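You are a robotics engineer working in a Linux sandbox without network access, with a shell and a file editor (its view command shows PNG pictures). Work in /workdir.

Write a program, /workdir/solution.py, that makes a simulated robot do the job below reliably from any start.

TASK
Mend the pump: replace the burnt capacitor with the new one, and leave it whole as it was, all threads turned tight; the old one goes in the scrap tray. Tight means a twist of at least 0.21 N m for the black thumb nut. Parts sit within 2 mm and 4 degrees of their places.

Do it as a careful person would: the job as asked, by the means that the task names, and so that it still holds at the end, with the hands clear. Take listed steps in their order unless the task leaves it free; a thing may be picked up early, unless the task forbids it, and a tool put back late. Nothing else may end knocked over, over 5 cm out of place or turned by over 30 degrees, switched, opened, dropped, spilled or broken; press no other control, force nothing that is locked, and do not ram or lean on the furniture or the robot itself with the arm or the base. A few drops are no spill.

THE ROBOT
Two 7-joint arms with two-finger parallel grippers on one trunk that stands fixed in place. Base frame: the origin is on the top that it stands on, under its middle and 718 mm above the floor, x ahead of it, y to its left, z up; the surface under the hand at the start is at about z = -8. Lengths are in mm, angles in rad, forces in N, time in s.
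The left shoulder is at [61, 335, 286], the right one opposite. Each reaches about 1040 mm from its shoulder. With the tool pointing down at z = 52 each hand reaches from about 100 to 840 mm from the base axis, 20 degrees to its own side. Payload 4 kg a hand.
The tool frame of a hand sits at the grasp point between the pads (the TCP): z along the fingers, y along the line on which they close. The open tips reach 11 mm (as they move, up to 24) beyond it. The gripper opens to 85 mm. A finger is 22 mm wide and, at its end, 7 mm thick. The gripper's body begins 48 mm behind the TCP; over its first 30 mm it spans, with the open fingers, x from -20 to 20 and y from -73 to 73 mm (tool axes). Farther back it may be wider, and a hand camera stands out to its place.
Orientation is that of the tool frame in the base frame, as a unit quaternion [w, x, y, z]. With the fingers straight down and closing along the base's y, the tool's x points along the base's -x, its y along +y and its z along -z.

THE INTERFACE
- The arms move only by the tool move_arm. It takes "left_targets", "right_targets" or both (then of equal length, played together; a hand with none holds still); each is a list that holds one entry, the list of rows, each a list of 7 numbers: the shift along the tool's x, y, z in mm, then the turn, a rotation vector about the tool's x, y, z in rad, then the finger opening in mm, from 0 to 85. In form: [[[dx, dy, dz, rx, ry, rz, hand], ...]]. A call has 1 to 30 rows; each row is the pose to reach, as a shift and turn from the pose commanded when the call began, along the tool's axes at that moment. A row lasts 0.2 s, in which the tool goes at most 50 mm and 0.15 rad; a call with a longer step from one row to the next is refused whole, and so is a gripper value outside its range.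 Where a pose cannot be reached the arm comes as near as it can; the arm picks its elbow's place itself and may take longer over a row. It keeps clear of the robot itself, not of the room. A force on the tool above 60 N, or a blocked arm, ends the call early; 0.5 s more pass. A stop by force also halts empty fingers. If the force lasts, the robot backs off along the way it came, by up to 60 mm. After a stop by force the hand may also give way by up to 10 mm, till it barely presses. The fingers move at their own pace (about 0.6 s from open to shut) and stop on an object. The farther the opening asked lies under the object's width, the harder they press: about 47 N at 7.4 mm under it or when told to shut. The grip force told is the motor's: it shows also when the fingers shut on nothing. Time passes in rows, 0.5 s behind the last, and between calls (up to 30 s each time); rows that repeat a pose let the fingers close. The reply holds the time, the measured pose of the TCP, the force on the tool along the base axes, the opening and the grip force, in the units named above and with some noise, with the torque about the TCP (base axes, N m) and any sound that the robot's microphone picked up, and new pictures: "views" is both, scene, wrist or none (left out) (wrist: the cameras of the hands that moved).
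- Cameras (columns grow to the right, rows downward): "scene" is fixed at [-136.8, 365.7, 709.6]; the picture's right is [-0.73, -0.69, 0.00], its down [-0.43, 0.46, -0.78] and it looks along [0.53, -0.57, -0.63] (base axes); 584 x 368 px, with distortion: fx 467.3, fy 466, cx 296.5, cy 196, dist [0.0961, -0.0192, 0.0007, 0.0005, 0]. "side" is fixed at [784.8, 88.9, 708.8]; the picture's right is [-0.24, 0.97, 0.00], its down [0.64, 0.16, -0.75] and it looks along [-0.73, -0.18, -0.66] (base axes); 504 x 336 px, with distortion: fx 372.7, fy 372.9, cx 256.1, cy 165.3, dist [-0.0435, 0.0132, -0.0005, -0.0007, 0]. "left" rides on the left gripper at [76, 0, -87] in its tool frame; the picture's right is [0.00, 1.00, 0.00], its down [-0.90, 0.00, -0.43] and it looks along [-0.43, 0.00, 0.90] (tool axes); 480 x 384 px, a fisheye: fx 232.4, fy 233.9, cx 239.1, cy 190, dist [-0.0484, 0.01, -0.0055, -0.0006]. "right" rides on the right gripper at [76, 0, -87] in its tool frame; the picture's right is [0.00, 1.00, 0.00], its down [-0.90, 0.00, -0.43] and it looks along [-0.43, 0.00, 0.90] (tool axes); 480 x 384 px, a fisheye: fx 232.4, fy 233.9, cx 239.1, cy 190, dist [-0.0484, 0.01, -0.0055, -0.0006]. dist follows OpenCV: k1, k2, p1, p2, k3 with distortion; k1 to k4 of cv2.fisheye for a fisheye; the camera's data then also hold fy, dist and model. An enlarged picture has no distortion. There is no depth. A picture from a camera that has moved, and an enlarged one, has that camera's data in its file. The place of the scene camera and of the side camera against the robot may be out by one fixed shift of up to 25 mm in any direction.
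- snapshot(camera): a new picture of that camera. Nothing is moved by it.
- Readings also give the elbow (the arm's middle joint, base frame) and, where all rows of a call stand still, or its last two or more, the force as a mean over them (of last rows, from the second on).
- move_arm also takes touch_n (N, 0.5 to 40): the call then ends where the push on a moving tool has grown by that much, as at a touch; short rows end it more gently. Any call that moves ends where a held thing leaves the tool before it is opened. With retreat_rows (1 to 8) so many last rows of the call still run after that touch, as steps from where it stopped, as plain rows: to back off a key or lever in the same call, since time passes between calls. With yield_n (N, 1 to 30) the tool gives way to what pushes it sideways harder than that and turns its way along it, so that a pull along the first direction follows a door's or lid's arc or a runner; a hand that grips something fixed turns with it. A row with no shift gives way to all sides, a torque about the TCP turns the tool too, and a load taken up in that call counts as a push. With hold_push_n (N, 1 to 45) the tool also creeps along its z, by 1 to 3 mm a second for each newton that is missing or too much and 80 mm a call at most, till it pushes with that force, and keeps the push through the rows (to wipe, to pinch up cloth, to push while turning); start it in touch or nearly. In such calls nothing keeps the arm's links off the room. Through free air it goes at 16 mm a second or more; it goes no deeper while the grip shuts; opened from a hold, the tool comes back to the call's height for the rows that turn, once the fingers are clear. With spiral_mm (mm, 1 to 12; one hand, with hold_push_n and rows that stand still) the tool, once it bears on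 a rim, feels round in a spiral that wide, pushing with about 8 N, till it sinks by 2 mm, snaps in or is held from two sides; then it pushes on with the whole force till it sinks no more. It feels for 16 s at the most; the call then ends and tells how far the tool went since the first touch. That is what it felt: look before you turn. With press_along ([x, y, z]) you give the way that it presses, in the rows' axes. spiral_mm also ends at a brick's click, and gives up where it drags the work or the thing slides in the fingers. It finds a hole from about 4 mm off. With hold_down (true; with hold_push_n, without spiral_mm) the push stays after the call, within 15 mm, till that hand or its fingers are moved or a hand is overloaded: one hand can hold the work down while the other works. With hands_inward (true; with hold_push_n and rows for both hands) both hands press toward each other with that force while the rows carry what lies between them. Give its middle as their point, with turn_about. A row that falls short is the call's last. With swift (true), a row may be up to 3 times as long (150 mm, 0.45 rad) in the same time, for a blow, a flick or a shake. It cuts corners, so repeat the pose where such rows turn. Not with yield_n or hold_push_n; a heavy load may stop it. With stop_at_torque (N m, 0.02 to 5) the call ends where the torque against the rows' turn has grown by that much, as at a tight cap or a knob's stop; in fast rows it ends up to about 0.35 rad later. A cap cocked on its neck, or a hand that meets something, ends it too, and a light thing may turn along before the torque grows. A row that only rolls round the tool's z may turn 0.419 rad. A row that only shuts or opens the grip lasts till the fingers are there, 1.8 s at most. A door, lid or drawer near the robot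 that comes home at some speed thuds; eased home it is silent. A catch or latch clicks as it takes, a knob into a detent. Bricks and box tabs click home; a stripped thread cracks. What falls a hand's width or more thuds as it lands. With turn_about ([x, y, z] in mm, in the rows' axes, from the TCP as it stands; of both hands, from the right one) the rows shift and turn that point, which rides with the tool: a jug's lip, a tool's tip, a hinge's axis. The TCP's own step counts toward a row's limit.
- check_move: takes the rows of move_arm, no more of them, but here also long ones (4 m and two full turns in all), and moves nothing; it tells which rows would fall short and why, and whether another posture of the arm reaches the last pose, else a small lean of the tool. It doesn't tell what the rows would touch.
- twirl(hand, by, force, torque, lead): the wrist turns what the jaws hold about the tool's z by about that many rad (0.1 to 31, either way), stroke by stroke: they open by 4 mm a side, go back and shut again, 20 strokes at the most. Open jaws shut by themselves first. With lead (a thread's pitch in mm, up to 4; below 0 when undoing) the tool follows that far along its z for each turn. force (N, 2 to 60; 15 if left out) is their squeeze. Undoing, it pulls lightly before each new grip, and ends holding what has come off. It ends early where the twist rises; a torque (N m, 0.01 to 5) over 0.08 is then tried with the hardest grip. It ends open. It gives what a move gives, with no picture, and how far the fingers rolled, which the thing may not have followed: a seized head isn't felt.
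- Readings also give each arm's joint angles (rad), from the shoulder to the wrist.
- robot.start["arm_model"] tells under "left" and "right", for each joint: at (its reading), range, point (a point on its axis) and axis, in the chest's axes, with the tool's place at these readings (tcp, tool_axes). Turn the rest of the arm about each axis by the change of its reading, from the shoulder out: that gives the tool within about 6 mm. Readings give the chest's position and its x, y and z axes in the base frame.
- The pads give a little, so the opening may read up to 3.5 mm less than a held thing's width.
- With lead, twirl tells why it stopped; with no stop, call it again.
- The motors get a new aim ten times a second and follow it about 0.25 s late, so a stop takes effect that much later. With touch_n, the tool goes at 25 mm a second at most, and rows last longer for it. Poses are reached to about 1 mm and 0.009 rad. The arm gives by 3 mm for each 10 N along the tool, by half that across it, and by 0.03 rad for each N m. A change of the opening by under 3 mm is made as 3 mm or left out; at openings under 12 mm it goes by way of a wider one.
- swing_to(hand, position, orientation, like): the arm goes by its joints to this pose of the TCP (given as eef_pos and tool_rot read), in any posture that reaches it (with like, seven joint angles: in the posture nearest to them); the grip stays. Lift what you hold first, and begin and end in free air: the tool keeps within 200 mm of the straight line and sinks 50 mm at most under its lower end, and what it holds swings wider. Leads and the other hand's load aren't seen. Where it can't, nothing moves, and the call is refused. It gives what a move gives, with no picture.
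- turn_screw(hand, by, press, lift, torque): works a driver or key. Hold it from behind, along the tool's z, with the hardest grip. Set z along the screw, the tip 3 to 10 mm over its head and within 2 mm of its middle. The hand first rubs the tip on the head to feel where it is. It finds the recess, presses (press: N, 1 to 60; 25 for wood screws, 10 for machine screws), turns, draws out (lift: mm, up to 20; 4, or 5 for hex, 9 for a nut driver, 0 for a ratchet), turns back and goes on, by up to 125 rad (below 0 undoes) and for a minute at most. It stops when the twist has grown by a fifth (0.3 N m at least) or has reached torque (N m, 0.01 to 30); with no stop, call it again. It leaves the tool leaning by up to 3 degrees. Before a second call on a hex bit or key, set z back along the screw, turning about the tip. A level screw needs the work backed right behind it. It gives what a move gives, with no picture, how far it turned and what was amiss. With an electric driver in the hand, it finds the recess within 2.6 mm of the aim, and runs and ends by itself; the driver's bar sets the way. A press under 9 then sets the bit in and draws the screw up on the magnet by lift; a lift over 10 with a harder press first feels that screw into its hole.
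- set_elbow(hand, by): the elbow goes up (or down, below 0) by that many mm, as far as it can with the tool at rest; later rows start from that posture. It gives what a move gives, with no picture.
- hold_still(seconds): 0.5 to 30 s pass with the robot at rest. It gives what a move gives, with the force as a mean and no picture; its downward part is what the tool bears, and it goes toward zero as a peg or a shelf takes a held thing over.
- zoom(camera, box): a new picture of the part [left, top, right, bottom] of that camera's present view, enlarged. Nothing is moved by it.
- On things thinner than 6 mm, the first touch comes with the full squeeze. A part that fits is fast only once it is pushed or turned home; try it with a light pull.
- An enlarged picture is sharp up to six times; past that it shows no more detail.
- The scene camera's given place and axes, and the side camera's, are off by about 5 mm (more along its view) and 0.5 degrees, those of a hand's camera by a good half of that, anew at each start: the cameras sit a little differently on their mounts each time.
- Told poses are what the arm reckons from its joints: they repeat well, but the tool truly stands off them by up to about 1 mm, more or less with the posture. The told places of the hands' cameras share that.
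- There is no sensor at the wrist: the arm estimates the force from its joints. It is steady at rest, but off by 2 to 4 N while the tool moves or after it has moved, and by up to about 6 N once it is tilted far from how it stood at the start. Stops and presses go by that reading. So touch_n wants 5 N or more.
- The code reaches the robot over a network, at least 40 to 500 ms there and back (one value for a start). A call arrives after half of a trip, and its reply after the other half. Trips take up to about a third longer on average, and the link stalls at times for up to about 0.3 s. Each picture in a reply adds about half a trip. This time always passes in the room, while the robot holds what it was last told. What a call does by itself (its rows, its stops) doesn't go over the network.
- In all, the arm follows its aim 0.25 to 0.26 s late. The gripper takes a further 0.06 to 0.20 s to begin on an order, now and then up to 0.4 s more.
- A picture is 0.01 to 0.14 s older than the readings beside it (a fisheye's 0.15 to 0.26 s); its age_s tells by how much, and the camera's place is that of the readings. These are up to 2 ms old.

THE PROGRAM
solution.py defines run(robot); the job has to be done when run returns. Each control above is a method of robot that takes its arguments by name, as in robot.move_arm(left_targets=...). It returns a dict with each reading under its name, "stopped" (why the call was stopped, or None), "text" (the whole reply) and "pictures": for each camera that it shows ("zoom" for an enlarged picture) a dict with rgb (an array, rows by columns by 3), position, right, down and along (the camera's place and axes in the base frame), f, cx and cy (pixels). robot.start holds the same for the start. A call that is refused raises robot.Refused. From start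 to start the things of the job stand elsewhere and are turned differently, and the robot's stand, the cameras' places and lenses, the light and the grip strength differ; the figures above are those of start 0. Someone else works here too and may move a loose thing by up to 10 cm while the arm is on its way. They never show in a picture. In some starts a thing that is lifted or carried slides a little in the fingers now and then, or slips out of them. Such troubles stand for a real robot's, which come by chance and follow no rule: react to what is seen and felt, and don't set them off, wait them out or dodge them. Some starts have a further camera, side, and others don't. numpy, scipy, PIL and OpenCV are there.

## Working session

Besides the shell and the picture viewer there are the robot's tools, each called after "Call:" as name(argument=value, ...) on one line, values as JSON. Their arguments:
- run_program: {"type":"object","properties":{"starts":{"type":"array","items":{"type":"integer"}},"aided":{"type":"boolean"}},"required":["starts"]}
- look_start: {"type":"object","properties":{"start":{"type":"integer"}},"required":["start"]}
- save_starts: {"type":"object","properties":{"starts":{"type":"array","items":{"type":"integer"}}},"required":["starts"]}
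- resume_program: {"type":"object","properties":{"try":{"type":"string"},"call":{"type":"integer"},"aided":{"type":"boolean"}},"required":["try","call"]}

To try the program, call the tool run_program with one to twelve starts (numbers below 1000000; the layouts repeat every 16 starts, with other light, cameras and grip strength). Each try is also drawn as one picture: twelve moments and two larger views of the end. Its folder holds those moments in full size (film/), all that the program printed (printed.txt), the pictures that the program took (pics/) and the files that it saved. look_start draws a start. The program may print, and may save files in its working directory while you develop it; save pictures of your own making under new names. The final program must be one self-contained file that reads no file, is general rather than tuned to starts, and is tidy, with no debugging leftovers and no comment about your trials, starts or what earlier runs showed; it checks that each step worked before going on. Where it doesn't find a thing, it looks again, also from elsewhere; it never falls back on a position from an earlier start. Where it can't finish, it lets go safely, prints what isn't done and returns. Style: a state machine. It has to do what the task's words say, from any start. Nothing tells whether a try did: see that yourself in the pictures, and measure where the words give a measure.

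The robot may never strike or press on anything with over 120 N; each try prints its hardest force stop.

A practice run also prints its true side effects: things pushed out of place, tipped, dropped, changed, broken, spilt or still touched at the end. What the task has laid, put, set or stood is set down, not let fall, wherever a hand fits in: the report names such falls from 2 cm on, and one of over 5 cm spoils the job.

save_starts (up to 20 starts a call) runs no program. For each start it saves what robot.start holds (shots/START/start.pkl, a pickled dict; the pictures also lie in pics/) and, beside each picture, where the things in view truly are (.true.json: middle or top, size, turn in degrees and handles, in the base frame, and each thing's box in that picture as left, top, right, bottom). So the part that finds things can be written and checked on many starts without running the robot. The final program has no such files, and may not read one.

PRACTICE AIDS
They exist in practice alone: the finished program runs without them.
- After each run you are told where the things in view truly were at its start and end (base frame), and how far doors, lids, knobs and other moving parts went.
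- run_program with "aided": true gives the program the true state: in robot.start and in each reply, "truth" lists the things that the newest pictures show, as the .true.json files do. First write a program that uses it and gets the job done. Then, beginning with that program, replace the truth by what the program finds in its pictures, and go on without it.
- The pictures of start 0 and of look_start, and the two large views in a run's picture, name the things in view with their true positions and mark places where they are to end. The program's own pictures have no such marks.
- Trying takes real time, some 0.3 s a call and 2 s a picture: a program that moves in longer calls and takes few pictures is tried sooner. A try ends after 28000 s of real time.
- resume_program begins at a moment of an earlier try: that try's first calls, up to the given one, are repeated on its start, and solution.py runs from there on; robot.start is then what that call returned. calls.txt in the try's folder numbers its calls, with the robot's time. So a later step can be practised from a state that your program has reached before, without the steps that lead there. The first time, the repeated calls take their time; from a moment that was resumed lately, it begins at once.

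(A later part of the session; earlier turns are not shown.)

```bash
cd /workdir && cat src/30_motion.py
```

```text
# ---------------------------------------------------------------- moving

class Rig:
    """The robot with its latest readings, its two arms and what is known to stand in their way."""

    def __init__(self, robot):
        self.robot, self.readings = robot, dict(robot.start)
        self.table = 0.0
        self.solids, self.heard = {}, []
        chest = pose(robot.start["chest position"], np.array(robot.start["chest axes"]).T)
        self.arms = [Arm(self, name, Chain(robot.start["arm_model"][name], chest)) for name in HANDS]
        self.arms[0].other, self.arms[1].other = self.arms[1], self.arms[0]

    def call(self, control, **arguments):
        try:
            reply = getattr(self.robot, control)(**arguments)
        except self.robot.Refused as refusal:
            raise Trouble(f"{control} was refused: {refusal}") from None
        self.readings.update(reply)
        self.heard += [text for text in reply["text"].splitlines() if text.startswith("heard")]
        return reply

    def distance(self, points, ignore=()):
        """From each point to the nearest thing on the table."""
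        return np.min([np.full(np.shape(points)[:-1], 1e3)]
                      + [solid.distance(points) for name, solids in self.solids.items() if name not in ignore
                         for solid in solids], axis=0)


class Arm:
    def __init__(self, rig, name, chain):
        self.rig, self.name, self.chain, self.other = rig, name, chain, None
        self.side = 1 if name == "left" else -1
        self.opening = min(85.0, self.width)
        self.holds, self.grasp, self.held_width, self.load = None, None, 0.0, ()
        self.aim = self.pose
        self.eye = Eye(self, rig.readings["pictures"][name])

    def reading(self, what):
        return np.array(self.rig.readings[f"{self.name}_{what}"], float)

    @property
    def pose(self):
        return pose(self.reading("eef_pos"), Rotation.from_quat(np.roll(self.reading("tool_rot"), -1)).as_matrix())

    @property
    def joints(self):
        return self.reading("joint angles")

    @property
    def width(self):
        return float(self.reading("grip_width"))

    @property
    def squeezes(self):
        return self.reading("finger_force") > 5 and self.width > 8

    @property
    def posture(self):
        """The elbow-up posture for the present pose."""
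        q, room = self.chain.solve(self.pose)
        q[0, 6] = self.joints[6] + wrap(q[0, 6] - self.joints[6])
        return q[0] if room[0] > -1 else self.joints

    def balls(self):
        centres, radii, _ = self.chain.balls(self.joints, self.width, self.load)
        return centres[0], radii

    def clearance(self, q, opening, ignore=(), other=True):
        """For each posture, the least distance to the things on the table and to the rest of the robot.

        The robot's own parts count 12 mm nearer than they are. With other=False the other arm is taken
        to be out of the way but for its column."""
        centres, radii, n = self.chain.balls(q, opening, self.load)
        hand, links, link_radii = centres[:, :n], centres[:, :n + 14], radii[:n + 14]
        sway = np.r_[np.zeros(n), np.linspace(0, 60, 6)]
        gaps = [self.rig.distance(centres[:, :n + 6], ignore) - radii[:n + 6] - sway,
                ball_gaps(links, link_radii, *(part[0 if other else -6:] for part in self.other.balls())) - 12,
                ball_gaps(hand, radii[:n], centres[:, n + 9:], radii[n + 9:]) - 12]
        gaps += [solid.distance(links) - link_radii - 12 for solid in MAST]
        above = hand[..., 2] - radii[:n] - self.rig.table
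        gaps.append(np.where((above > -1) & (radii[:n] < 16), 1e3, above) if "table" in ignore else above)
        return np.min([g.min(1) for g in gaps], axis=0)

    def rate(self, poses, opening, ignore=(), back=60.0, other=False):
        """How good each tool pose is, by the joints' room and the clearance there and that far back; -inf if unfit."""
        poses = np.reshape(poses, (-1, 4, 4))
        q, room = self.chain.solve(poses)
        rating, fit = np.full(len(poses), -np.inf), np.flatnonzero(room > 0.03)
        if len(fit):
            q_back, room_back = self.chain.solve(poses[fit] @ shift(z=-back), q[fit])
            room = np.minimum(room[fit], room_back)
            free = np.minimum(*(self.clearance(p, opening, ignore, other) for p in (q[fit], q_back)))
            rating[fit] = np.where((room > 0.03) & (free > 0), 0, -np.inf) + 10 * np.log(np.clip(room / 0.5, 0.01, 1))
            rating[fit] += 8 * np.log(np.clip((free + 2) / 27, 0.01, 1)) - 0.5 * np.abs(q[fit, 6] - self.joints[6])
        return rating

    def ranked(self, poses, opening, costs=0.0, ignore=(), back=60.0, other=False):
        """The fit ones of the tool poses, the best first."""
        rating = self.rate(poses, opening, ignore, back, other) - costs
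        if not np.any(rating > -np.inf):
            raise Trouble(f"the {self.name} hand finds no room there")
        return [poses[i] for i in np.argsort(-rating) if rating[i] > -np.inf]

    def choose(self, *arguments, **options):
        return self.ranked(*arguments, **options)[0]

    def act(self, control, **arguments):
        """One of the robot's own manoeuvres."""
        reply = self.rig.call(control, hand=self.name, **arguments)
        self.aim = self.pose
        if control == "twirl":
            self.opening = min(85.0, self.width)
        return reply

    def play(self, poses, opening=None, **options):
        """Runs through the poses, and tells why the robot stopped, if it did."""
        if opening is not None:
            self.opening = float(np.clip(opening, 0, 85))
        for first in range(0, len(poses), 30):
            part = poses[first:first + 30]
            moves = [inverse(self.aim) @ T for T in part]
            rows = [[*map(float, D[:3, 3]), *map(float, turn_vector(D[:3, :3])), self.opening] for D in moves]
            reply = self.rig.call("move_arm", **{f"{self.name}_targets": [rows]}, **options)
            stop = reply["stopped"] or ("out of reach" if "out of reach" in reply["text"] else None)
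            self.aim = self.pose if stop or "hold_push_n" in options else part[-1]
            if self.holds and self.width < self.held_width - 3:
                raise Trouble(f"the {self.holds} slipped out of the {self.name} hand")
            if stop:
                return stop
        return None

    def go(self, T, opening=None, step=40.0, within=None):
        """Straight to the pose; with within (mm), corrected until it reads that near."""
        stop = self.play(line(self.aim, T, step), opening)
        for _ in range(2 if within else 0):
            distance, angle = gap(self.pose, T)
            if stop or distance + 30 * angle < within + 0.1:
                break
            stop = self.play([self.aim @ inverse(self.pose) @ T] * 2)
        if stop:
            raise Trouble(f"the {self.name} arm stopped short: {stop}")

    def advance(self, distance, step=40.0):
        self.go(self.aim @ shift(z=distance), step=step)

    def grip(self, opening):
        self.play([self.aim], opening)

    def feel(self, T, step=1.2, force=7.0):
        """Slowly toward the pose; tells whether the tool met something on the way."""
        stop = self.play(line(self.aim, T @ inverse(self.pose) @ self.aim, step), touch_n=force)
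        if stop and "as was asked" not in stop:
            raise Trouble(f"the {self.name} arm stopped short: {stop}")
        return bool(stop)

    def seat(self, T, rim, sunk, doubt):
        """Pecks round the tool pose T, at which the load is home, until the load sinks to that height over it.

        Where it misses, it stands at the height of the rim; doubt is how far off T may be to the side."""
        grid = np.mgrid[-4:4.1:0.25, -4:4.1:0.25].transpose(1, 2, 0)
        chance, height = np.exp(-(grid ** 2).sum(-1) / (2 * doubt ** 2)), rim + 1
        for _ in range(18):
            spot = shift(*grid.reshape(-1, 2)[ndimage.gaussian_filter(chance, 2.4).argmax()]) @ T
            self.go(shift(z=height + 3) @ spot, step=15, within=0.4)
            self.feel(shift(z=sunk - 5) @ spot, 1.0, 12)
            *miss, height = self.pose[:3, 3] - T[:3, 3]
            if height < sunk:
                return
            chance *= 1 - 0.8 * np.exp(-(np.linalg.norm(grid - miss, axis=-1) / 0.9) ** 4)
            self.go(shift(z=height + 5 - self.aim[2, 3] + T[2, 3]) @ self.aim)
        raise Trouble(f"the {self.holds} does not go in")

    def lift_elbow(self, ignore=()):
        """Left to itself, the elbow swings out and down as the hand moves and rolls."""
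        wanted, T = self.posture, self.aim
        if abs(self.joints[2]) < 0.5 or abs(wanted[6]) > 3.0:
            return
        way = np.linspace(self.joints, wanted, 12)
        free = self.clearance(way, self.width, ignore)
        if free.min() > min(15, free[0] - 3):
            self.act("swing_to", position=T[:3, 3].tolist(), like=wanted.tolist(),
                     orientation=np.roll(Rotation.from_matrix(T[:3, :3]).as_quat(), 1).tolist())
            self.aim = T

    def route(self, goal, opening, ignore=()):
        """Postures from here to the goal posture that keep clear of everything, or None."""
        here = self.posture
        ends = self.chain.forward([here, goal])[0]
        end_gaps = self.clearance(np.array([here, goal]), opening, ignore)
        for middle in (None, (330, 100 * self.side, 420), (330, 400 * self.side, 420), (430, -120 * self.side, 400)):
            for height in (None, 150, 220, 300, 380):
                stops = [here, goal]
                if height:
                    raised = [shift(z=max(25, height + self.rig.table - T[2, 3])) @ T for T in ends]
                    q, room = self.chain.solve(raised, np.array(stops))
                    if room.min() < -0.5:
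                        continue
                    stops[1:1] = q
                if middle:
                    q = self.chain.solve(downward(middle, 0))[0][0]
                    q[6] = (here[6] + goal[6]) / 2
                    stops.insert(len(stops) // 2, q)
                path = np.vstack([np.linspace(a, b, 2 + int(np.abs(b - a).max() / 0.02))[1:]
                                  for a, b in zip(stops, stops[1:])])
                places = self.chain.forward(path)[0][:, :3, 3]
                wanted = np.minimum(20, np.min([g - 3 + 0.12 * np.linalg.norm(places - T[:3, 3], axis=1)
                                                for g, T in zip(end_gaps, ends)], axis=0))
                if np.all(self.clearance(path, opening, ignore) >= wanted):
                    return path
        return None

    def travel(self, goals, opening=None, within=None, ignore=()):
        """Round the obstacles, with the elbow up, to the first of the goal poses that has a free way; gives it."""
        for T in np.reshape(goals, (-1, 4, 4))[:8]:
            goal, room = self.chain.solve(T)
            path = self.route(goal[0], max(self.width, opening or 0), ignore) if room[0] > 0 else None
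            if path is not None:
                break
        else:
            raise Trouble(f"the {self.name} arm has no free way")
        poses, along = [self.aim], list(self.chain.forward(path)[0][:-1]) + [T]
        for now, ahead in zip(along, along[1:]):
            distance, angle = gap(poses[-1], ahead)
            if distance > 44 or angle > 0.135:
                poses.append(now)
        self.lift_elbow(ignore)
        for leg in np.array_split(poses[1:] + [T], 1 + len(poses) // 14):
            stop = self.play(leg, opening)
            if stop:
                raise Trouble(f"the {self.name} arm stopped on its way: {stop}")
            self.lift_elbow(ignore)
        if within:
            self.go(T, within=within)
        return T


def ball_gaps(centres, radii, others, other_radii):
    """For each ball of each posture, the gap to the nearest of the other balls."""
    square = ((centres ** 2).sum(-1)[..., None] + (others ** 2).sum(-1)[..., None, :]
              - 2 * centres @ np.swapaxes(others, -1, -2))
    return (np.sqrt(np.maximum(square, 0)) - other_radii).min(-1) - radii
```

```bash
cd /workdir && cat src/40_eye.py src/45_parts.py
```

```text
# ---------------------------------------------------------------- cameras

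class View:
    """A picture of a hand camera. Its pose is the told one, put right by the eye's calibration."""

    def __init__(self, picture, eye):
        self.rgb, self.eye, self.tool = picture["rgb"], eye, eye.arm.pose
        self.told = frame(picture["position"], picture["along"], picture["right"])
        self.focal = np.array([picture["f"], picture.get("fy", picture["f"])])
        self.centre = np.array([picture["cx"], picture["cy"]])
        self.bend = picture["dist"] if picture.get("model") == "fisheye" else None

    @property
    def pose(self):
        return nudged(self.told, self.eye.correction)

    def project(self, points, camera=None):
        p = apply(inverse(self.pose if camera is None else camera), points)
        if self.bend is None:
            return self.centre + self.focal * p[..., :2] / np.maximum(p[..., 2:], 1e-3)
        off = np.hypot(p[..., :1], p[..., 1:2]) + 1e-9
        angle = np.minimum(np.arctan2(off, p[..., 2:]), 1.4)
        return self.centre + self.focal * p[..., :2] / off * angle * np.polyval([*self.bend[::-1], 1], angle ** 2)

    def rays(self, pixels):
        p = (np.asarray(pixels, float) - self.centre) / self.focal
        if self.bend is not None:
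            bent = angle = np.linalg.norm(p, axis=-1, keepdims=True) + 1e-9
            for _ in range(6):
                angle = bent / np.polyval([*self.bend[::-1], 1], angle ** 2)
            p = p / bent * np.tan(angle)
        return unit(np.concatenate([p, np.ones_like(p[..., :1])], -1)) @ self.pose[:3, :3].T

    def at_height(self, pixels, z):
        rays, origin = self.rays(pixels), self.pose[:3, 3]
        return origin + rays * (z - origin[2]) / rays[..., 2:]


class Eye:
    def __init__(self, arm, picture):
        self.arm, self.correction = arm, np.zeros(6)
        self.first = View(picture, self)
        self.mount = inverse(arm.pose) @ self.first.told

    def look(self):
        return View(self.arm.rig.call("snapshot", camera=self.arm.name)["pictures"][self.arm.name], self)

    def zoom(self, point, radius):
        """An enlarged picture of the ball of that radius round the point."""
        camera = nudged(self.arm.pose @ self.mount, self.correction)
        middle = self.first.project(point, camera)
        half = np.clip(self.first.focal[0] * radius / np.linalg.norm(point - camera[:3, 3]), 25, 130)
        size = np.array(self.first.rgb.shape[1::-1])
        middle = np.clip(middle, half, size - half)
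        box = [int(round(v)) for v in (*(middle - half), *(middle + half))]
        return View(self.arm.rig.call("zoom", camera=self.arm.name, box=box)["pictures"]["zoom"], self)



# ---------------------------------------------------------------- the parts, in mm at size 1

# The frames of the pump, the cover and the nut coincide when all is assembled: the origin lies where the stud
# leaves the cover, and x points at the pump's brass end. A capacitor's origin lies between its blades, x goes
# from one blade to the other and z points at its top.
PUMP_HEIGHT, STUD_HEIGHT = 183.0, 9.0
COVER_LENGTH, COVER_WIDTH, COVER_HEIGHT, COVER_MIDDLE = 94.7, 56.0, 63.0, -23.6
NUT_HEIGHT, NUT_WIDTH, NUT_BORE = 16.6, 28.5, 6.3
CAN_LENGTH, CAN_RADIUS = 49.0, 14.8
BLADE_LENGTH, BLADE_WIDTH, BLADE_GAP = 10.2, 5.8, 11.7
SOCKET, BOARD = np.array([-42.1, 0.0, -57.8]), np.array([-24.0, 0.0, -57.8])
BOARD_LENGTH, BOARD_WIDTH = 87.5, 49.2
LEAFLET_WIDTH, LEAFLET_LEAN = 402.0, math.radians(30)
SIGN = np.array([(-43.3, 11.77, 0), (-30.7, -11.23, 0), (-55.9, -11.23, 0)])

# Boxes (middle, three half sizes) and cylinders (one end, the other end, radius) that contain each thing.
CAN_SHAPE = [((0, 0, 0), (0, 0, CAN_LENGTH), CAN_RADIUS), ((0, 0, -BLADE_LENGTH), (0, 0, 0), 6)]
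SHAPES = {
    "pump": [((-122, 0, -115), (78, 0, -115), 49), ((78, 0, -115), (101, 0, -115), 17),
             ((62, 0, -115), (62, 0, -55), 17), ((-2, 0, -179), (75, 54, 4)), ((-10, 0, -165), (50, 30, 18)),
             ((COVER_MIDDLE, 0, -67), (48, 28, 10))],
    "stud": [((0, 0, -57), (0, 0, STUD_HEIGHT), 3)],
    "cover": [((COVER_MIDDLE, 0, -COVER_HEIGHT / 2), (COVER_LENGTH / 2, COVER_WIDTH / 2, COVER_HEIGHT / 2))],
    "nut": [((0, 0, 0), (0, 0, NUT_HEIGHT), 15)],
    "old": CAN_SHAPE,
    "new": CAN_SHAPE,
    "tray": [((0, 0, 13), (50, 50, 13))],
    "block": [((0, 0, 4), (35, 35, 4)), ((0, 0, 0), (0, 0, 21), 16)],
    "leaflet": [((0, 82 + 14 * k, 20 + 38 * k), (222, 100 - 11 * k, 20)) for k in range(7)],
}


def solids_of(name, T, size):
    return [rod(*apply(T, np.multiply(part[:2], size)), part[2] * size) if len(part) == 3
            else Solid(T @ pose(np.multiply(part[0], size)), *np.multiply(part[1], size)) for part in SHAPES[name]]


def balls_of(name, T, size):
    """Balls (x, y, z, radius) that fill the thing."""
    grid = (np.mgrid[-72:25:12, -18:19:12, -55:50:8].reshape(3, -1).T if name == "cover"
            else np.outer(np.arange(-9, 48, 4), Z)) * size
    depth = -np.min([solid.distance(grid) for solid in solids_of(name, np.eye(4), size)], axis=0)
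    keep = (depth > 4) & (depth < 16)
    return np.c_[apply(T, grid[keep]), depth[keep]]


def can_points(size):
    """The capacitor's body, with its rounded top."""
    return size * np.vstack([ring(CAN_RADIUS - 0.8), ring(CAN_RADIUS, 0.8), ring(CAN_RADIUS, CAN_LENGTH - 3),
                             ring(CAN_RADIUS - 0.9, CAN_LENGTH - 0.9), ring(CAN_RADIUS - 3, CAN_LENGTH)])


def blade_points(size):
    return [size * np.vstack([oblong(x * X + z * Z, 0.9, BLADE_WIDTH) for z in (0, -BLADE_LENGTH)])
            for x in (-BLADE_GAP / 2, BLADE_GAP / 2)]


def slot_points(size):
    """The brass rims of the two slots in the board."""
    return [size * oblong(SOCKET + x * X, 4.5, 9.6) for x in (-BLADE_GAP / 2, BLADE_GAP / 2)]
```

```bash
cd /workdir && cat src/50_see.py src/55_find.py
```

```text
# ---------------------------------------------------------------- reading pictures

def sample(image, pixels):
    """The picture's values at the pixels, NaN outside it."""
    pixels = np.asarray(pixels, float)
    return ndimage.map_coordinates(image, [pixels[..., 1], pixels[..., 0]], order=1, cval=np.nan)


def shades(view, blur=1.0):
    return np.moveaxis(cv2.GaussianBlur(view.rgb.astype(np.float32), (0, 0), blur), -1, 0)


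def lightness(view, blur=1.0):
    return np.log(shades(view, blur).mean(0) + 8)


def darkness(view):
    return -lightness(view)


def whiteness(view):
    return np.log(shades(view, 0.8).min(0) + 40)


def yellowness(view):
    r, g, b = shades(view)
    return (np.minimum(r, g) - b) / (np.maximum(r, g) + 20)


def redness(view):
    r, g, b = shades(view, 0.8)
    return 2.5 * (r - g) / (r + g + b + 30)


def brownness(view):
    r, g, b = shades(view, 0.8)
    return 4 * np.minimum(r - b, 2 * (g - b)) / (r + g + b + 30)


def outlines(mask, least):
    """The outer outlines of the mask's patches that cover at least so many pixels."""
    found = cv2.findContours(mask.astype(np.uint8), cv2.RETR_LIST, cv2.CHAIN_APPROX_SIMPLE)[0]
    return [outline for outline in found if -cv2.contourArea(outline, oriented=True) >= least]


def steps(image, starts, normals, reach):
    """Along each normal, the offset and size of the steepest fall of the picture within reach (pixels)."""
    offsets = np.arange(-reach - 1.0, reach + 1.1, 0.5)
    profile = sample(image, starts[:, None] + offsets[:, None] * normals[:, None])
    fall = np.nan_to_num(profile[:, :-2] - profile[:, 2:])
    best = fall[:, 1:-1].argmax(1) + 1
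    before, peak, after = (fall[np.arange(len(fall)), best + k] for k in (-1, 0, 1))
    fine = np.clip(0.5 * (after - before) / np.maximum(2 * peak - before - after, 1e-6), -1, 1)
    return offsets[best + 1] + 0.5 * fine, peak


def warning_signs(view):
    """The corners (pixels) of each yellow warning triangle."""
    yellow, (red, _, blue) = yellowness(view), shades(view)
    signs = []
    for outline in outlines(yellow > 0.33, 300):
        area, corners = cv2.minEnclosingTriangle(outline.astype(np.float32))
        corners = corners.reshape(3, 2).astype(float)
        if cv2.contourArea(outline) < 0.8 * area:
            continue
        if np.linalg.det(corners[1:] - corners[0]) < 0:
            corners = corners[::-1]
        for reach in (5, 2):
            sides = []
            for a, b in zip(corners, np.roll(corners, -1, 0)):
                along = a + np.linspace(0.12, 0.88, 30)[:, None] * (b - a)
                normal = np.tile(unit(b - a)[::-1] * [1, -1], (30, 1))
                edge = along + steps(-blue / np.maximum(red, 1), along, normal, reach)[0][:, None] * normal
                dx, dy, x, y = cv2.fitLine(edge.astype(np.float32), cv2.DIST_HUBER, 0.4, 0.01, 0.001).ravel()
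                sides.append([dy, -dx, y * dx - x * dy])
            corners = np.cross(np.roll(sides, 1, 0), sides)
            corners = corners[:, :2] / corners[:, 2:]
        signs.append(corners)
    return signs


def silhouette(view, T, points, count=90):
    """Points of a convex body that lie evenly along its outline in the picture, and the outward normals there."""
    pixels = view.project(apply(T, points))
    hull = cv2.convexHull(pixels.astype(np.float32), returnPoints=False).ravel()
    ahead = np.roll(hull, -1)
    edges = pixels[ahead] - pixels[hull]
    lengths = np.linalg.norm(edges, axis=1) + 1e-9
    ends = np.cumsum(lengths)
    marks = (np.arange(count) + 0.5) / count * ends[-1]
    k = np.searchsorted(ends, marks)
    rest = ((ends[k] - marks) / lengths[k])[:, None]
    return points[hull[k]] * rest + points[ahead[k]] * (1 - rest), unit(edges[k])[:, ::-1] * [1, -1]


def edge_scores(slopes, pixels, normals, signed=True):
    """How plainly (up to 1) the picture has edges with these normals at these pixels, as a mean over the last axis."""
    dx, dy = (np.nan_to_num(sample(slope, pixels)) for slope in slopes)
    across, along = -dx * normals[:, 0] - dy * normals[:, 1], dy * normals[:, 0] - dx * normals[:, 1]
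    plain = (np.maximum(across, 0) if signed else np.abs(across)) - 0.5 * np.abs(along)
    return (np.maximum(plain, 0) / (np.abs(plain) + 0.03)).mean(-1)


def fit_outlines(view, image, bright, T, spread, slack=5.0, dark=()):
    """Moves the pose T until the outlines of its bright and dark convex parts (point clouds) lie on edges.

    spread says how far T may be off along and about its own axes, slack (mm) how far off it may look.
    Gives the pose and the share of the outlines that was found."""
    spread, step, camera = np.array(spread, float), np.zeros(6), view.pose
    slack *= view.focal[0] / np.linalg.norm(T[:3, 3] - camera[:3, 3])
    for reach in (None, 6, 4, 2, 2):
        now = nudged(T, step * spread)
        points, normals = map(np.vstack, zip(*(silhouette(view, now, part) for part in [*bright, *dark])))
        normals[90 * len(bright):] *= -1
        pixels = view.project(apply(now, points), camera)
        if reach:
            offsets, falls = steps(image, pixels, normals, reach)
            weights = np.clip(falls / 0.05, 0, 1)
        else:
            slopes = np.gradient(cv2.GaussianBlur(image, (0, 0), 1.5))[::-1]
            shifts = np.mgrid[-slack:slack:2, -slack:slack:2].reshape(2, -1).T
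            scores = edge_scores(slopes, pixels + shifts[:, None], normals)
            offsets, weights = normals @ shifts[scores.argmax()], np.ones(len(points))

        def misses(x):
            return ((view.project(apply(nudged(T, x * spread), points), camera) - pixels) * normals).sum(1) - offsets

        for _ in range(4):
            miss = misses(step)
            J = np.column_stack([(misses(step + d) - miss) / 1e-4 for d in np.eye(6) * 1e-4])
            w = 0.1 * weights / (1 + (miss / (0.3 * (reach or 1e3))) ** 2)
            step = step - np.linalg.solve(J.T @ (J * w[:, None]) + np.eye(6), J.T @ (w * miss) + step)
    return nudged(T, step * spread), float(np.mean((np.abs(misses(step)) < 1.5) * weights))


def sign_near(view, T, size):
    """The corners, in the order of SIGN, of the warning sign that looks most like that of a cover at T, or None."""
    expected = view.project(apply(T, SIGN * size))
    signs = [np.roll(corners, k, 0) for corners in warning_signs(view) for k in range(3)]
    return min(signs, key=lambda corners: np.linalg.norm(corners - expected), default=None)


def fit_sign(view, corners, T, size, spread):
    """The cover's pose near T that puts its warning sign on these corners, and the miss in pixels."""
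    def misses(x):
        return np.r_[(view.project(apply(nudged(T, x * spread), SIGN * size)) - corners).ravel(), 0.4 * x]

    step = least_squares(misses, np.zeros(6)).x
    return nudged(T, step * spread), np.linalg.norm(misses(step))


def level_cover(view, height, size, doubt):
    """The pose of a cover in view that stands upright with its top near this height, or None."""
    slopes = np.gradient(lightness(view, 2.5))[::-1]
    top = size * oblong(COVER_MIDDLE * X, COVER_LENGTH, COVER_WIDTH)
    best, cover = 0.2, None
    for corners in (np.roll(corners, k, 0) for corners in warning_signs(view) for k in range(3)):
        places = view.at_height(corners, height)
        T = upright(places.mean(0), bearing(places[1] - places[2])) @ pose(-SIGN.mean(0) * size)
        T, miss = fit_sign(view, corners, T, size, np.array([30, 30, doubt, 0.004, 0.004, 0.5]))
        points, normals = silhouette(view, T, top)
        score = edge_scores(slopes, view.project(apply(T, points)), normals, signed=False)
        if miss < 3 and score > best:
            best, cover = score, T
    return cover


def calibrate(eye, sights, cover, size):
    """Finds the camera's true mount, the cover's pose and its size from (view, sign corners) pairs."""
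    scales = np.array([3, 3, 3, 0.005, 0.005, 0.005])

    def misses(x):
        eye.correction = x[5:] * scales
        sign = apply(upright(x[:3], x[3]), SIGN * x[4])
        return np.concatenate([(view.project(sign) - corners).ravel() for view, corners in sights]
                              + [x[5:], [(x[4] - size) / 0.05]])

    x = least_squares(misses, np.r_[cover[:3, 3], bearing(cover[:3, 0]), size, np.zeros(6)], loss="soft_l1").x
    return upright(x[:3], x[3]), x[4], np.median(np.abs(misses(x)))


def fit_can(view, T, size, spread, slack=5.0):
    """The white capacitor's pose near T, and the share of its outline that was found."""
    return fit_outlines(view, whiteness(view), [can_points(size)], T, spread, slack)


def fit_blades(view, T, size, slack=1.6):
    """The capacitor's pose, rolled and shifted so that its blades lie on edges, and how plain those are (0 to 1).

    The blades mirror their surroundings, so an edge counts whichever side of it is the brighter."""
    slopes = np.gradient(lightness(view, 1.2))[::-1]
    camera = view.pose
    pixel = np.linalg.norm(T[:3, 3] - camera[:3, 3]) / view.focal[0]

    def search(rolls, shifts):
        scores = []
        for roll in rolls:
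            rolled = T @ spin(roll * Z)
            points, normals = map(np.vstack, zip(*(silhouette(view, rolled, blade, 40) for blade in blade_points(size))))
            pixels = view.project(apply(rolled, points), camera) + shifts[:, None] / pixel
            scores.append(edge_scores(slopes, pixels, normals, signed=False))
        i, k = np.unravel_index(np.argmax(scores), (len(rolls), len(shifts)))
        return rolls[i], shifts[k], scores[i][k]

    grid = np.mgrid[-1:1:13j, -1:1:13j].reshape(2, -1).T
    roll, offset, _ = search(np.radians(np.arange(-90, 90, 4)), slack * grid)
    roll, offset, score = search(roll + np.radians(np.arange(-6, 6.1, 0.75)), offset + 0.4 * grid)
    return pose(camera[:3, :2] @ offset) @ T @ spin(roll * Z), score


# ---------------------------------------------------------------- searching wide pictures

def patches(view, image, height, length, width):
    """The oblongs (x, y, yaw) of about that size that stand out of the picture, once for each level that shows them."""
    found = []
    for level in np.arange(*np.percentile(image, [20, 99.99]), 0.04):
        for outline in outlines(image > level, 12):
            points = np.float32(view.at_height(outline[:, 0], height)[:, :2])
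            middle, sides, angle = cv2.minAreaRect(points)
            if (np.abs(np.log(np.sort(sides) / (width, length) + 1e-9)).max() < 0.22
                    and cv2.contourArea(points) > 0.68 * np.prod(sides)):
                found.append((*middle, math.radians(angle + 90 * (sides[1] > sides[0]))))
    return np.reshape(found, (-1, 3))


def candidates(views, feature, height, length, width):
    """Poses of oblongs at that height and how plain each is, the best first; those that views agree on count most."""
    votes = [patches(view, feature(view), height, length, width) for view in views]
    weights = np.concatenate([[(np.linalg.norm(own[:, :2] - vote[:2], axis=1) < 0.4 * width).sum() ** -0.5 for vote in own]
                              for own in votes])
    votes, found = np.vstack(votes), []
    while weights.any() and len(found) < 8:
        near = (np.linalg.norm(votes[:, None, :2] - votes[:, :2], axis=-1) < 0.5 * width) * weights
        group = near[near.sum(1).argmax()]
        yaw = np.angle(np.exp(4j * votes[:, 2]) @ group) / 4
        yaw += math.pi / 2 * (np.cos(2 * (votes[:, 2] - yaw)) @ group < 0)
        found.append((upright([*group @ votes[:, :2] / group.sum(), height], yaw), group.sum()))
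        weights = weights * (group == 0)
    return found


def landmarks(views):
    """Places in space that two of the views show alike."""
    sift, seen, places = cv2.SIFT_create(contrastThreshold=0.03), [], [np.zeros((0, 3))]
    for view in views:
        keys, looks = sift.detectAndCompute(cv2.cvtColor(view.rgb, cv2.COLOR_RGB2GRAY), None)
        if len(keys) > 1:
            seen.append((view.pose[:3, 3], view.rays([key.pt for key in keys]), looks))
    for (a, a_rays, a_looks), (b, b_rays, b_looks) in itertools.combinations(seen, 2):
        pairs = [(m.queryIdx, m.trainIdx) for m, n in cv2.BFMatcher().knnMatch(a_looks, b_looks, k=2)
                 if m.distance < 0.85 * n.distance]
        i, k = np.reshape(pairs, (-1, 2)).astype(int).T
        u, v = a_rays[i], b_rays[k]
        normal = np.cross(u, v)
        square = (normal ** 2).sum(1) + 1e-9
        s, t = ((np.cross(b - a, w) * normal).sum(1) / square for w in (v, u))
        p, q = a + s[:, None] * u, b + t[:, None] * v
        places.append((p + q)[(square > 0.02) & (np.minimum(s, t) > 120) & (np.linalg.norm(p - q, axis=1) < 9)] / 2)
    return np.vstack(places)


def find_leaflet(points, table):
    """The pose of the middle of the leaflet's foot (it leans toward y) if enough of the points lie on it, or None."""
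    most, leaflet = 20, None
    for yaw in np.radians(np.arange(0, 360, 2)) if len(points) else ():
        T = upright(table * Z, yaw)
        along, depth, height = apply(inverse(T), points).T
        foot = depth - height * math.tan(LEAFLET_LEAN)
        near = (np.abs(foot[:, None] - foot) < 9) & (np.abs(along[:, None] - along) < 0.7 * LEAFLET_WIDTH)
        group = near[near.sum(1).argmax()]
        if group.sum() > most:
            most, leaflet = group.sum(), T @ shift(np.percentile(along[group], [2, 98]).mean(), foot[group].mean())
    return leaflet
```

```bash
cd /workdir && cat src/70_bench.py src/75_grasps.py
```

```text
# ---------------------------------------------------------------- finding, taking and putting things

ROLLS = np.arange(12) * math.pi / 6
CANS = ("old", "new")

# What each thing shows from above: the quality by which it stands out, and an oblong (middle, length, width).
LOOKS = {
    "cover": (whiteness, COVER_MIDDLE * X, 98, 60),
    "pump": (whiteness, BOARD, BOARD_LENGTH, BOARD_WIDTH),
    "nut": (darkness, NUT_HEIGHT * Z, NUT_BORE, NUT_BORE),
    "new": (whiteness, 23 * Z, 52, 30),
    "old": (brownness, 23 * Z, 52, 30),
    "tray": (redness, 21 * Z, 102, 92),
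    "block": (brownness, 9 * Z, 66, 66),
}


def lying(middle, yaw):
    """The pose of a capacitor that lies with its middle there."""
    return frame(middle, heading(yaw), Z) @ shift(z=-LOOKS["new"][1][2])


class Bench:
    """Knows where the things are, and how the hands look at them, take them and put them down."""

    def __init__(self, robot):
        self.rig = Rig(robot)
        self.main, self.helper = self.rig.arms
        self.size = 1.0
        self.places, self.fitted = {}, {"nut", "cover", "old"}
        self.false_leads = []
        self.footprints = [arm.chain.shoulder[:2] for arm in self.rig.arms] + [np.zeros(2)]

    # -- where things are

    @property
    def socket(self):
        return self.places["pump"] @ pose(SOCKET * self.size)

    def middle(self, name):
        return apply(self.places[name], LOOKS[name][1] * self.size)

    def note(self, name, T):
        self.places[name] = T
        self.rig.solids[name] = solids_of(name, T, 1.0 if name in ("tray", "block", "leaflet") else self.size)

    def note_pump(self, T):
        for name in ("pump", "stud", *self.fitted):
            self.note(name, self.socket if name in CANS else T)

    def note_sighting(self, name, T):
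        """Notes a thing by the pose of the oblong that it shows; of its two ways round, the one that it had."""
        yaw = bearing(T[:3, 0])
        if name in CANS:
            return self.note(name, lying(T[:3, 3], yaw))
        if name in self.places:
            yaw += math.pi * (T[:3, 0] @ self.places[name][:3, 0] < 0)
        T = upright(T[:3, 3], yaw) @ pose(-LOOKS[name][1] * self.size)
        self.note_pump(T) if name == "pump" or name in self.fitted else self.note(name, T)

    def on_table(self, points, margin):
        """Whether the points lie that far within the ring of things that are known to stand on the table."""
        hull = cv2.convexHull(np.float32(self.footprints))
        return np.array([cv2.pointPolygonTest(hull, (float(p[0]), float(p[1])), True) > margin for p in points])

    # -- looking

    def rest(self, arm):
        """Takes the arm out of the other's way."""
        rests = [downward([380, 560 * arm.side, 420], yaw) for yaw in ROLLS]
        if np.linalg.norm(arm.pose[:3, 3] - rests[0][:3, 3]) > 30:
            arm.travel(arm.ranked(rests, 85))

    def stances(self, point, heights, side=None, ahead=0.0):
        """Tool poses from which the camera sees the point (best from that side), and what each costs."""
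        poses, costs = [], []
        for yaw in ROLLS if side is None else bearing(side) + np.array([0, 0.4, -0.4, 0.8, -0.8, 1.3, -1.3]):
            for lean in (0 * X, 0.35 * X, -0.35 * X, 0.35 * Y, -0.35 * Y, 0.7 * X, -0.7 * X, 0.7 * Y, -0.7 * Y):
                for height in heights:
                    poses.append(downward(point, yaw) @ spin(lean) @ shift(x=-ahead, z=-height))
                    costs.append(20 * np.linalg.norm(lean) + 0.08 * (height - heights[0]))
        poses = np.array(poses)
        sights = (poses @ self.main.eye.mount)[:, :3, 3] - point
        if side is not None:
            costs = costs + 60 * np.abs(unit(sights) @ side - 0.55)
        marks = point + sights[:, None] * np.linspace(0.25, 1, 10)[:, None]
        free = np.min([self.rig.distance(marks, (*CANS, "nut", "stud"))] + [s.distance(marks) for s in MAST], (0, 2))
        return poses, costs + 2 * np.clip(15 - free, 0, 30)

    def face(self, arm, point, heights=(70, 130, 200), side=None, ahead=0.0):
        """Brings the hand to where its camera sees the point."""
        poses, costs = self.stances(point, heights, side, ahead)
        self.rest(arm.other)
        arm.travel(arm.ranked(poses, 85, costs, back=0), None if arm.holds else 85)

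    def peer(self, arm, point, T, ahead, height):
        """The same for a loaded hand that is to stay turned as in T: the point comes to lie ahead of the load."""
        poses = [pose(point, T[:3, :3]) @ shift(x=-ahead, z=-height - more) for more in (0, 40, 80)]
        if arm.rate(poses, arm.width, back=0).max() > -np.inf:
            arm.travel(arm.ranked(poses, arm.width, np.array([0, 8, 16]), back=0))
        else:
            self.face(arm, point, (height, height + 60), ahead=ahead)

    def looker(self, point):
        """The hand that is best placed to look at the point."""
        poses, costs = self.stances(point, (70, 130, 200))
        return max(self.rig.arms, key=lambda arm: (arm.rate(poses, 85) - costs).max() - 20 * bool(arm.holds))

    def sightings(self, name, views, height=None):
        """Poses of the oblongs in the views that may be the thing, the likeliest first."""
        quality, _, length, width = LOOKS[name]
        height = self.middle(name)[2] if height is None else height
        found = candidates(views, quality, height, length * self.size, width * self.size)
        return [T for T, weight in found if weight > 1.5 and np.hypot(*T[:2, 3]) < 900
                and not any(name == what and np.linalg.norm(T[:3, 3] - lead) < 20 for what, lead in self.false_leads)]

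    def spot(self, name, view, within):
        """Notes the thing where the view shows it, which has to be that near to its last place."""
        for T in self.sightings(name, [view]):
            if np.linalg.norm(T[:3, 3] - self.middle(name)) < within:
                return self.note_sighting(name, T)
        raise Missing(name)

    def search(self, name):
        """Looks for the thing from several places round where it was."""
        name = "cover" if name == "pump" and "cover" in self.fitted else name
        last, views = self.middle(name), []
        arm = self.looker(last)
        for offset in (0 * X, *ring(70, n=4), *ring(170, n=6)):
            try:
                self.face(arm, last + offset, (240, 320), ahead=40)
            except Trouble:
                continue
            views.append(arm.eye.zoom(last + offset, 150))
            found = [T for T in self.sightings(name, views) if np.linalg.norm(T[:3, 3] - last) < 300]
            if found and len(views) > 1:
                return self.note_sighting(name, found[0])
        raise Missing(name)

    def see_cover(self, arm, radius=45.0, doubt=1.0):
        """The pose of the standing cover, from where the hand is."""
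        T = self.places["cover"]
        cover = level_cover(arm.eye.zoom(apply(T, SIGN.mean(0) * self.size), radius), T[2, 3], self.size, doubt)
        if cover is None:
            raise Missing("cover")
        return cover

    def see_board(self, arm):
        """Notes the open pump by its board, from where the hand is."""
        view = arm.eye.zoom(self.middle("pump"), 60)
        slots = [] if self.fitted else slot_points(self.size)
        T, found = fit_outlines(view, whiteness(view), [self.size * oblong(BOARD, BOARD_LENGTH, BOARD_WIDTH)],
                                self.places["pump"], [6, 6, 0.01, 1e-4, 1e-4, 0.06], 8, slots)
        if found < 0.5:
            raise Missing("pump")
        self.note_pump(T)

    def see_can(self, arm, can, spread, slack=5.0):
        """The new capacitor's pose by its body and by its blades, each with how plainly it was seen."""
        view = arm.eye.zoom(apply(can, 18 * Z), 45)
        seen, found = fit_can(view, can, self.size, spread, slack)
        return (seen, found, *fit_blades(view, seen, self.size))

    # -- taking and putting

    def hold(self, arm, name, grasp):
        arm.holds, arm.grasp, arm.held_width = name, grasp, arm.width
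        arm.load = balls_of(name, grasp, self.size)
        self.rig.solids.pop(name, None)

    def reach(self, arm, T, opening, back=50.0):
        """The open hand goes to the pose; it feels its way over the last stretch."""
        arm.travel(T @ shift(z=-back), opening, within=0.7)
        if arm.feel(T, 5, 10) and arm.feel(T, 5, 10):
            raise Trouble(f"the {arm.name} hand met something on its way in")

    def take(self, arm, name, width, squeeze=85.0):
        """Shuts the hand on the thing, which has to be about that wide."""
        arm.grip(width - squeeze)
        if not (arm.squeezes and abs(arm.width - width) < 4.5):
            raise Trouble(f"the {arm.name} hand has no proper hold of the {name}")
        self.hold(arm, name, inverse(arm.pose) @ self.places[name])

    def let_go(self, arm, spread=12.0):
        """Opens the hand and notes where its load stays."""
        self.note(arm.holds, arm.pose @ arm.grasp)
        arm.holds, arm.load = None, ()
        arm.grip(arm.width + spread)

    def free_spots(self, near, count=60):
        """The best free places on the table, and what each costs."""
        spots = np.array([(*(near[:2] + offset), self.rig.table)
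                          for offset in np.mgrid[-390:391:30, -390:391:30].reshape(2, -1).T])
        spots = spots[self.on_table(spots, 30)]
        robot = [solid.distance(spots + 50 * Z) for solid in MAST]
        robot += [np.linalg.norm((spots - arm.chain.shoulder)[:, :2], axis=1) - 150 for arm in self.rig.arms]
        room = np.min([self.rig.distance(spots + 15 * Z), *robot], axis=0)
        costs = 0.04 * np.linalg.norm(spots - near, axis=1) + 0.3 * np.clip(90 - room, 0, None)
        best = np.argsort(costs)[:count]
        return spots[best], costs[best]

    def lower(self, arm, poses):
        """Sets the load down where the first of the tool poses with a free way puts it, and lets go once it stands."""
        T = shift(z=-45) @ arm.travel(shift(z=45) @ poses)
        if arm.feel(shift(z=6) @ T, 5, 9) and arm.feel(shift(z=6) @ T, 5, 9):
            raise Trouble(f"something is in the way of the {arm.holds}")
        if not arm.feel(shift(z=-9) @ T):
            raise Trouble(f"the {arm.holds} finds nothing to stand on")
        self.let_go(arm)
        arm.go(shift(z=50) @ arm.aim)

    def park(self, arm, depth):
        """Stands the load, whose foot lies that far under its origin, on a free spot near the pump."""
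        spots, costs = self.free_spots(self.places["pump"][:3, 3])
        middle = LOOKS[arm.holds][1] * (self.size, 0, 0)
        poses = [upright(spot + depth * Z, yaw) @ pose(-middle) @ inverse(arm.grasp) for spot in spots for yaw in ROLLS]
        self.lower(arm, arm.ranked(poses, 85, np.repeat(costs, len(ROLLS)), ("table",), other=True)[::3])


# ---------------------------------------------------------------- how the hands hold things

NUT_GRIP, COVER_GRIP, CAN_GRIP = 13.5, 28.0, 18.0     # how far the finger tips reach down each thing


def from_above(T, size, top, grip, width, rolls):
    """Tool poses that take a thing by its top, which is a point in its own frame."""
    T = T @ pose(top * size) @ shift(z=finger_reach(width * size) - grip * size)
    return np.array([T @ downward((0, 0, 0), roll) for roll in rolls])


def nut_grasps(T, size):
    return from_above(T, size, NUT_HEIGHT * Z, NUT_GRIP, NUT_WIDTH, ROLLS)


def cover_grasps(T, size):
    return from_above(T, size, COVER_MIDDLE * X, COVER_GRIP, COVER_WIDTH, (math.pi, 0))


def top_grasps(T, size):
    return from_above(T, size, CAN_LENGTH * Z, CAN_GRIP, 2 * CAN_RADIUS, (math.pi, 0))


def lying_grasps(can, size, way):
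    """Tool poses that take a lying capacitor, what each costs, and how wide it is between the fingers.

    The ways: "foot" is across it near the blades with the camera on their side, so that the other hand can take
    it by its top; "across" is anywhere across it; "ends" is from the blades' tips to its top."""
    axis, radius = can[:3, 2], CAN_RADIUS * size
    width, least_depth = ((CAN_LENGTH + BLADE_LENGTH) * size, 7) if way == "ends" else (2 * radius, 3)
    if way == "foot":
        ways = [(12, -axis, lean) for lean in (0, 0.2, 0.45, 0.7)]
    else:
        places, side = ((12, 24, 36), axis) if way == "across" else ([(CAN_LENGTH - BLADE_LENGTH) / 2], np.cross(axis, Z))
        ways = itertools.product(places, (side, -side), (0, 0.3, -0.3, 0.55, -0.55, 0.8, -0.8))
    tips = oblong(finger_reach(width) * Z, 22, width + 26)
    poses, costs = [], []
    for place, camera_side, lean in ways:
        for tilt in (0,) if way == "ends" else (0, -0.2, 0.2, -0.35, 0.35):
            for depth in range(11, least_depth - 1, -2):
                T = (frame(apply(can, place * size * Z), -Z, camera_side) @ spin(tilt * X) @ spin(-lean * Y)
                     @ shift(z=depth - finger_reach(width)))
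                if apply(T, tips)[:, 2].min() > can[2, 3] - radius + 2:
                    poses.append(T)
                    costs.append(10 * abs(lean - 0.1) + 20 * abs(tilt) + 0.8 * (11 - depth))
    return np.array(poses), np.array(costs), width


def presses(pump, size):
    """Tool poses at which shut finger tips hover 5 mm over the board, and what each costs.

    The nearer to the socket they press, the better they keep the pump from tipping."""
    tips, poses, costs = oblong(finger_reach(0) * Z, 22, 14), [], []
    for spot in ((-6, 17), (-6, -17), (6, 16), (6, -16), (14, 0), (15, 12), (15, -12)):
        for azimuth in np.arange(-5, 6) * math.pi / 8:
            for lean in (0.6, 0.8, 1.0, 1.2):
                for roll in ROLLS[::3]:
                    T = frame((0, 0, 0), -math.cos(lean) * Z - math.sin(lean) * heading(azimuth), Z) @ spin(roll * Z)
                    corners = apply(T, tips)
                    lowest = corners[np.argsort(corners[:, 2])[:2]].mean(0)
                    poses.append(pump @ pose(size * np.array([*spot, BOARD[2]]) + 5 * Z - lowest) @ T)
                    costs.append(0.25 * spot[0] + 0.2 * abs(spot[1]))
    return np.array(poses), np.array(costs)
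```

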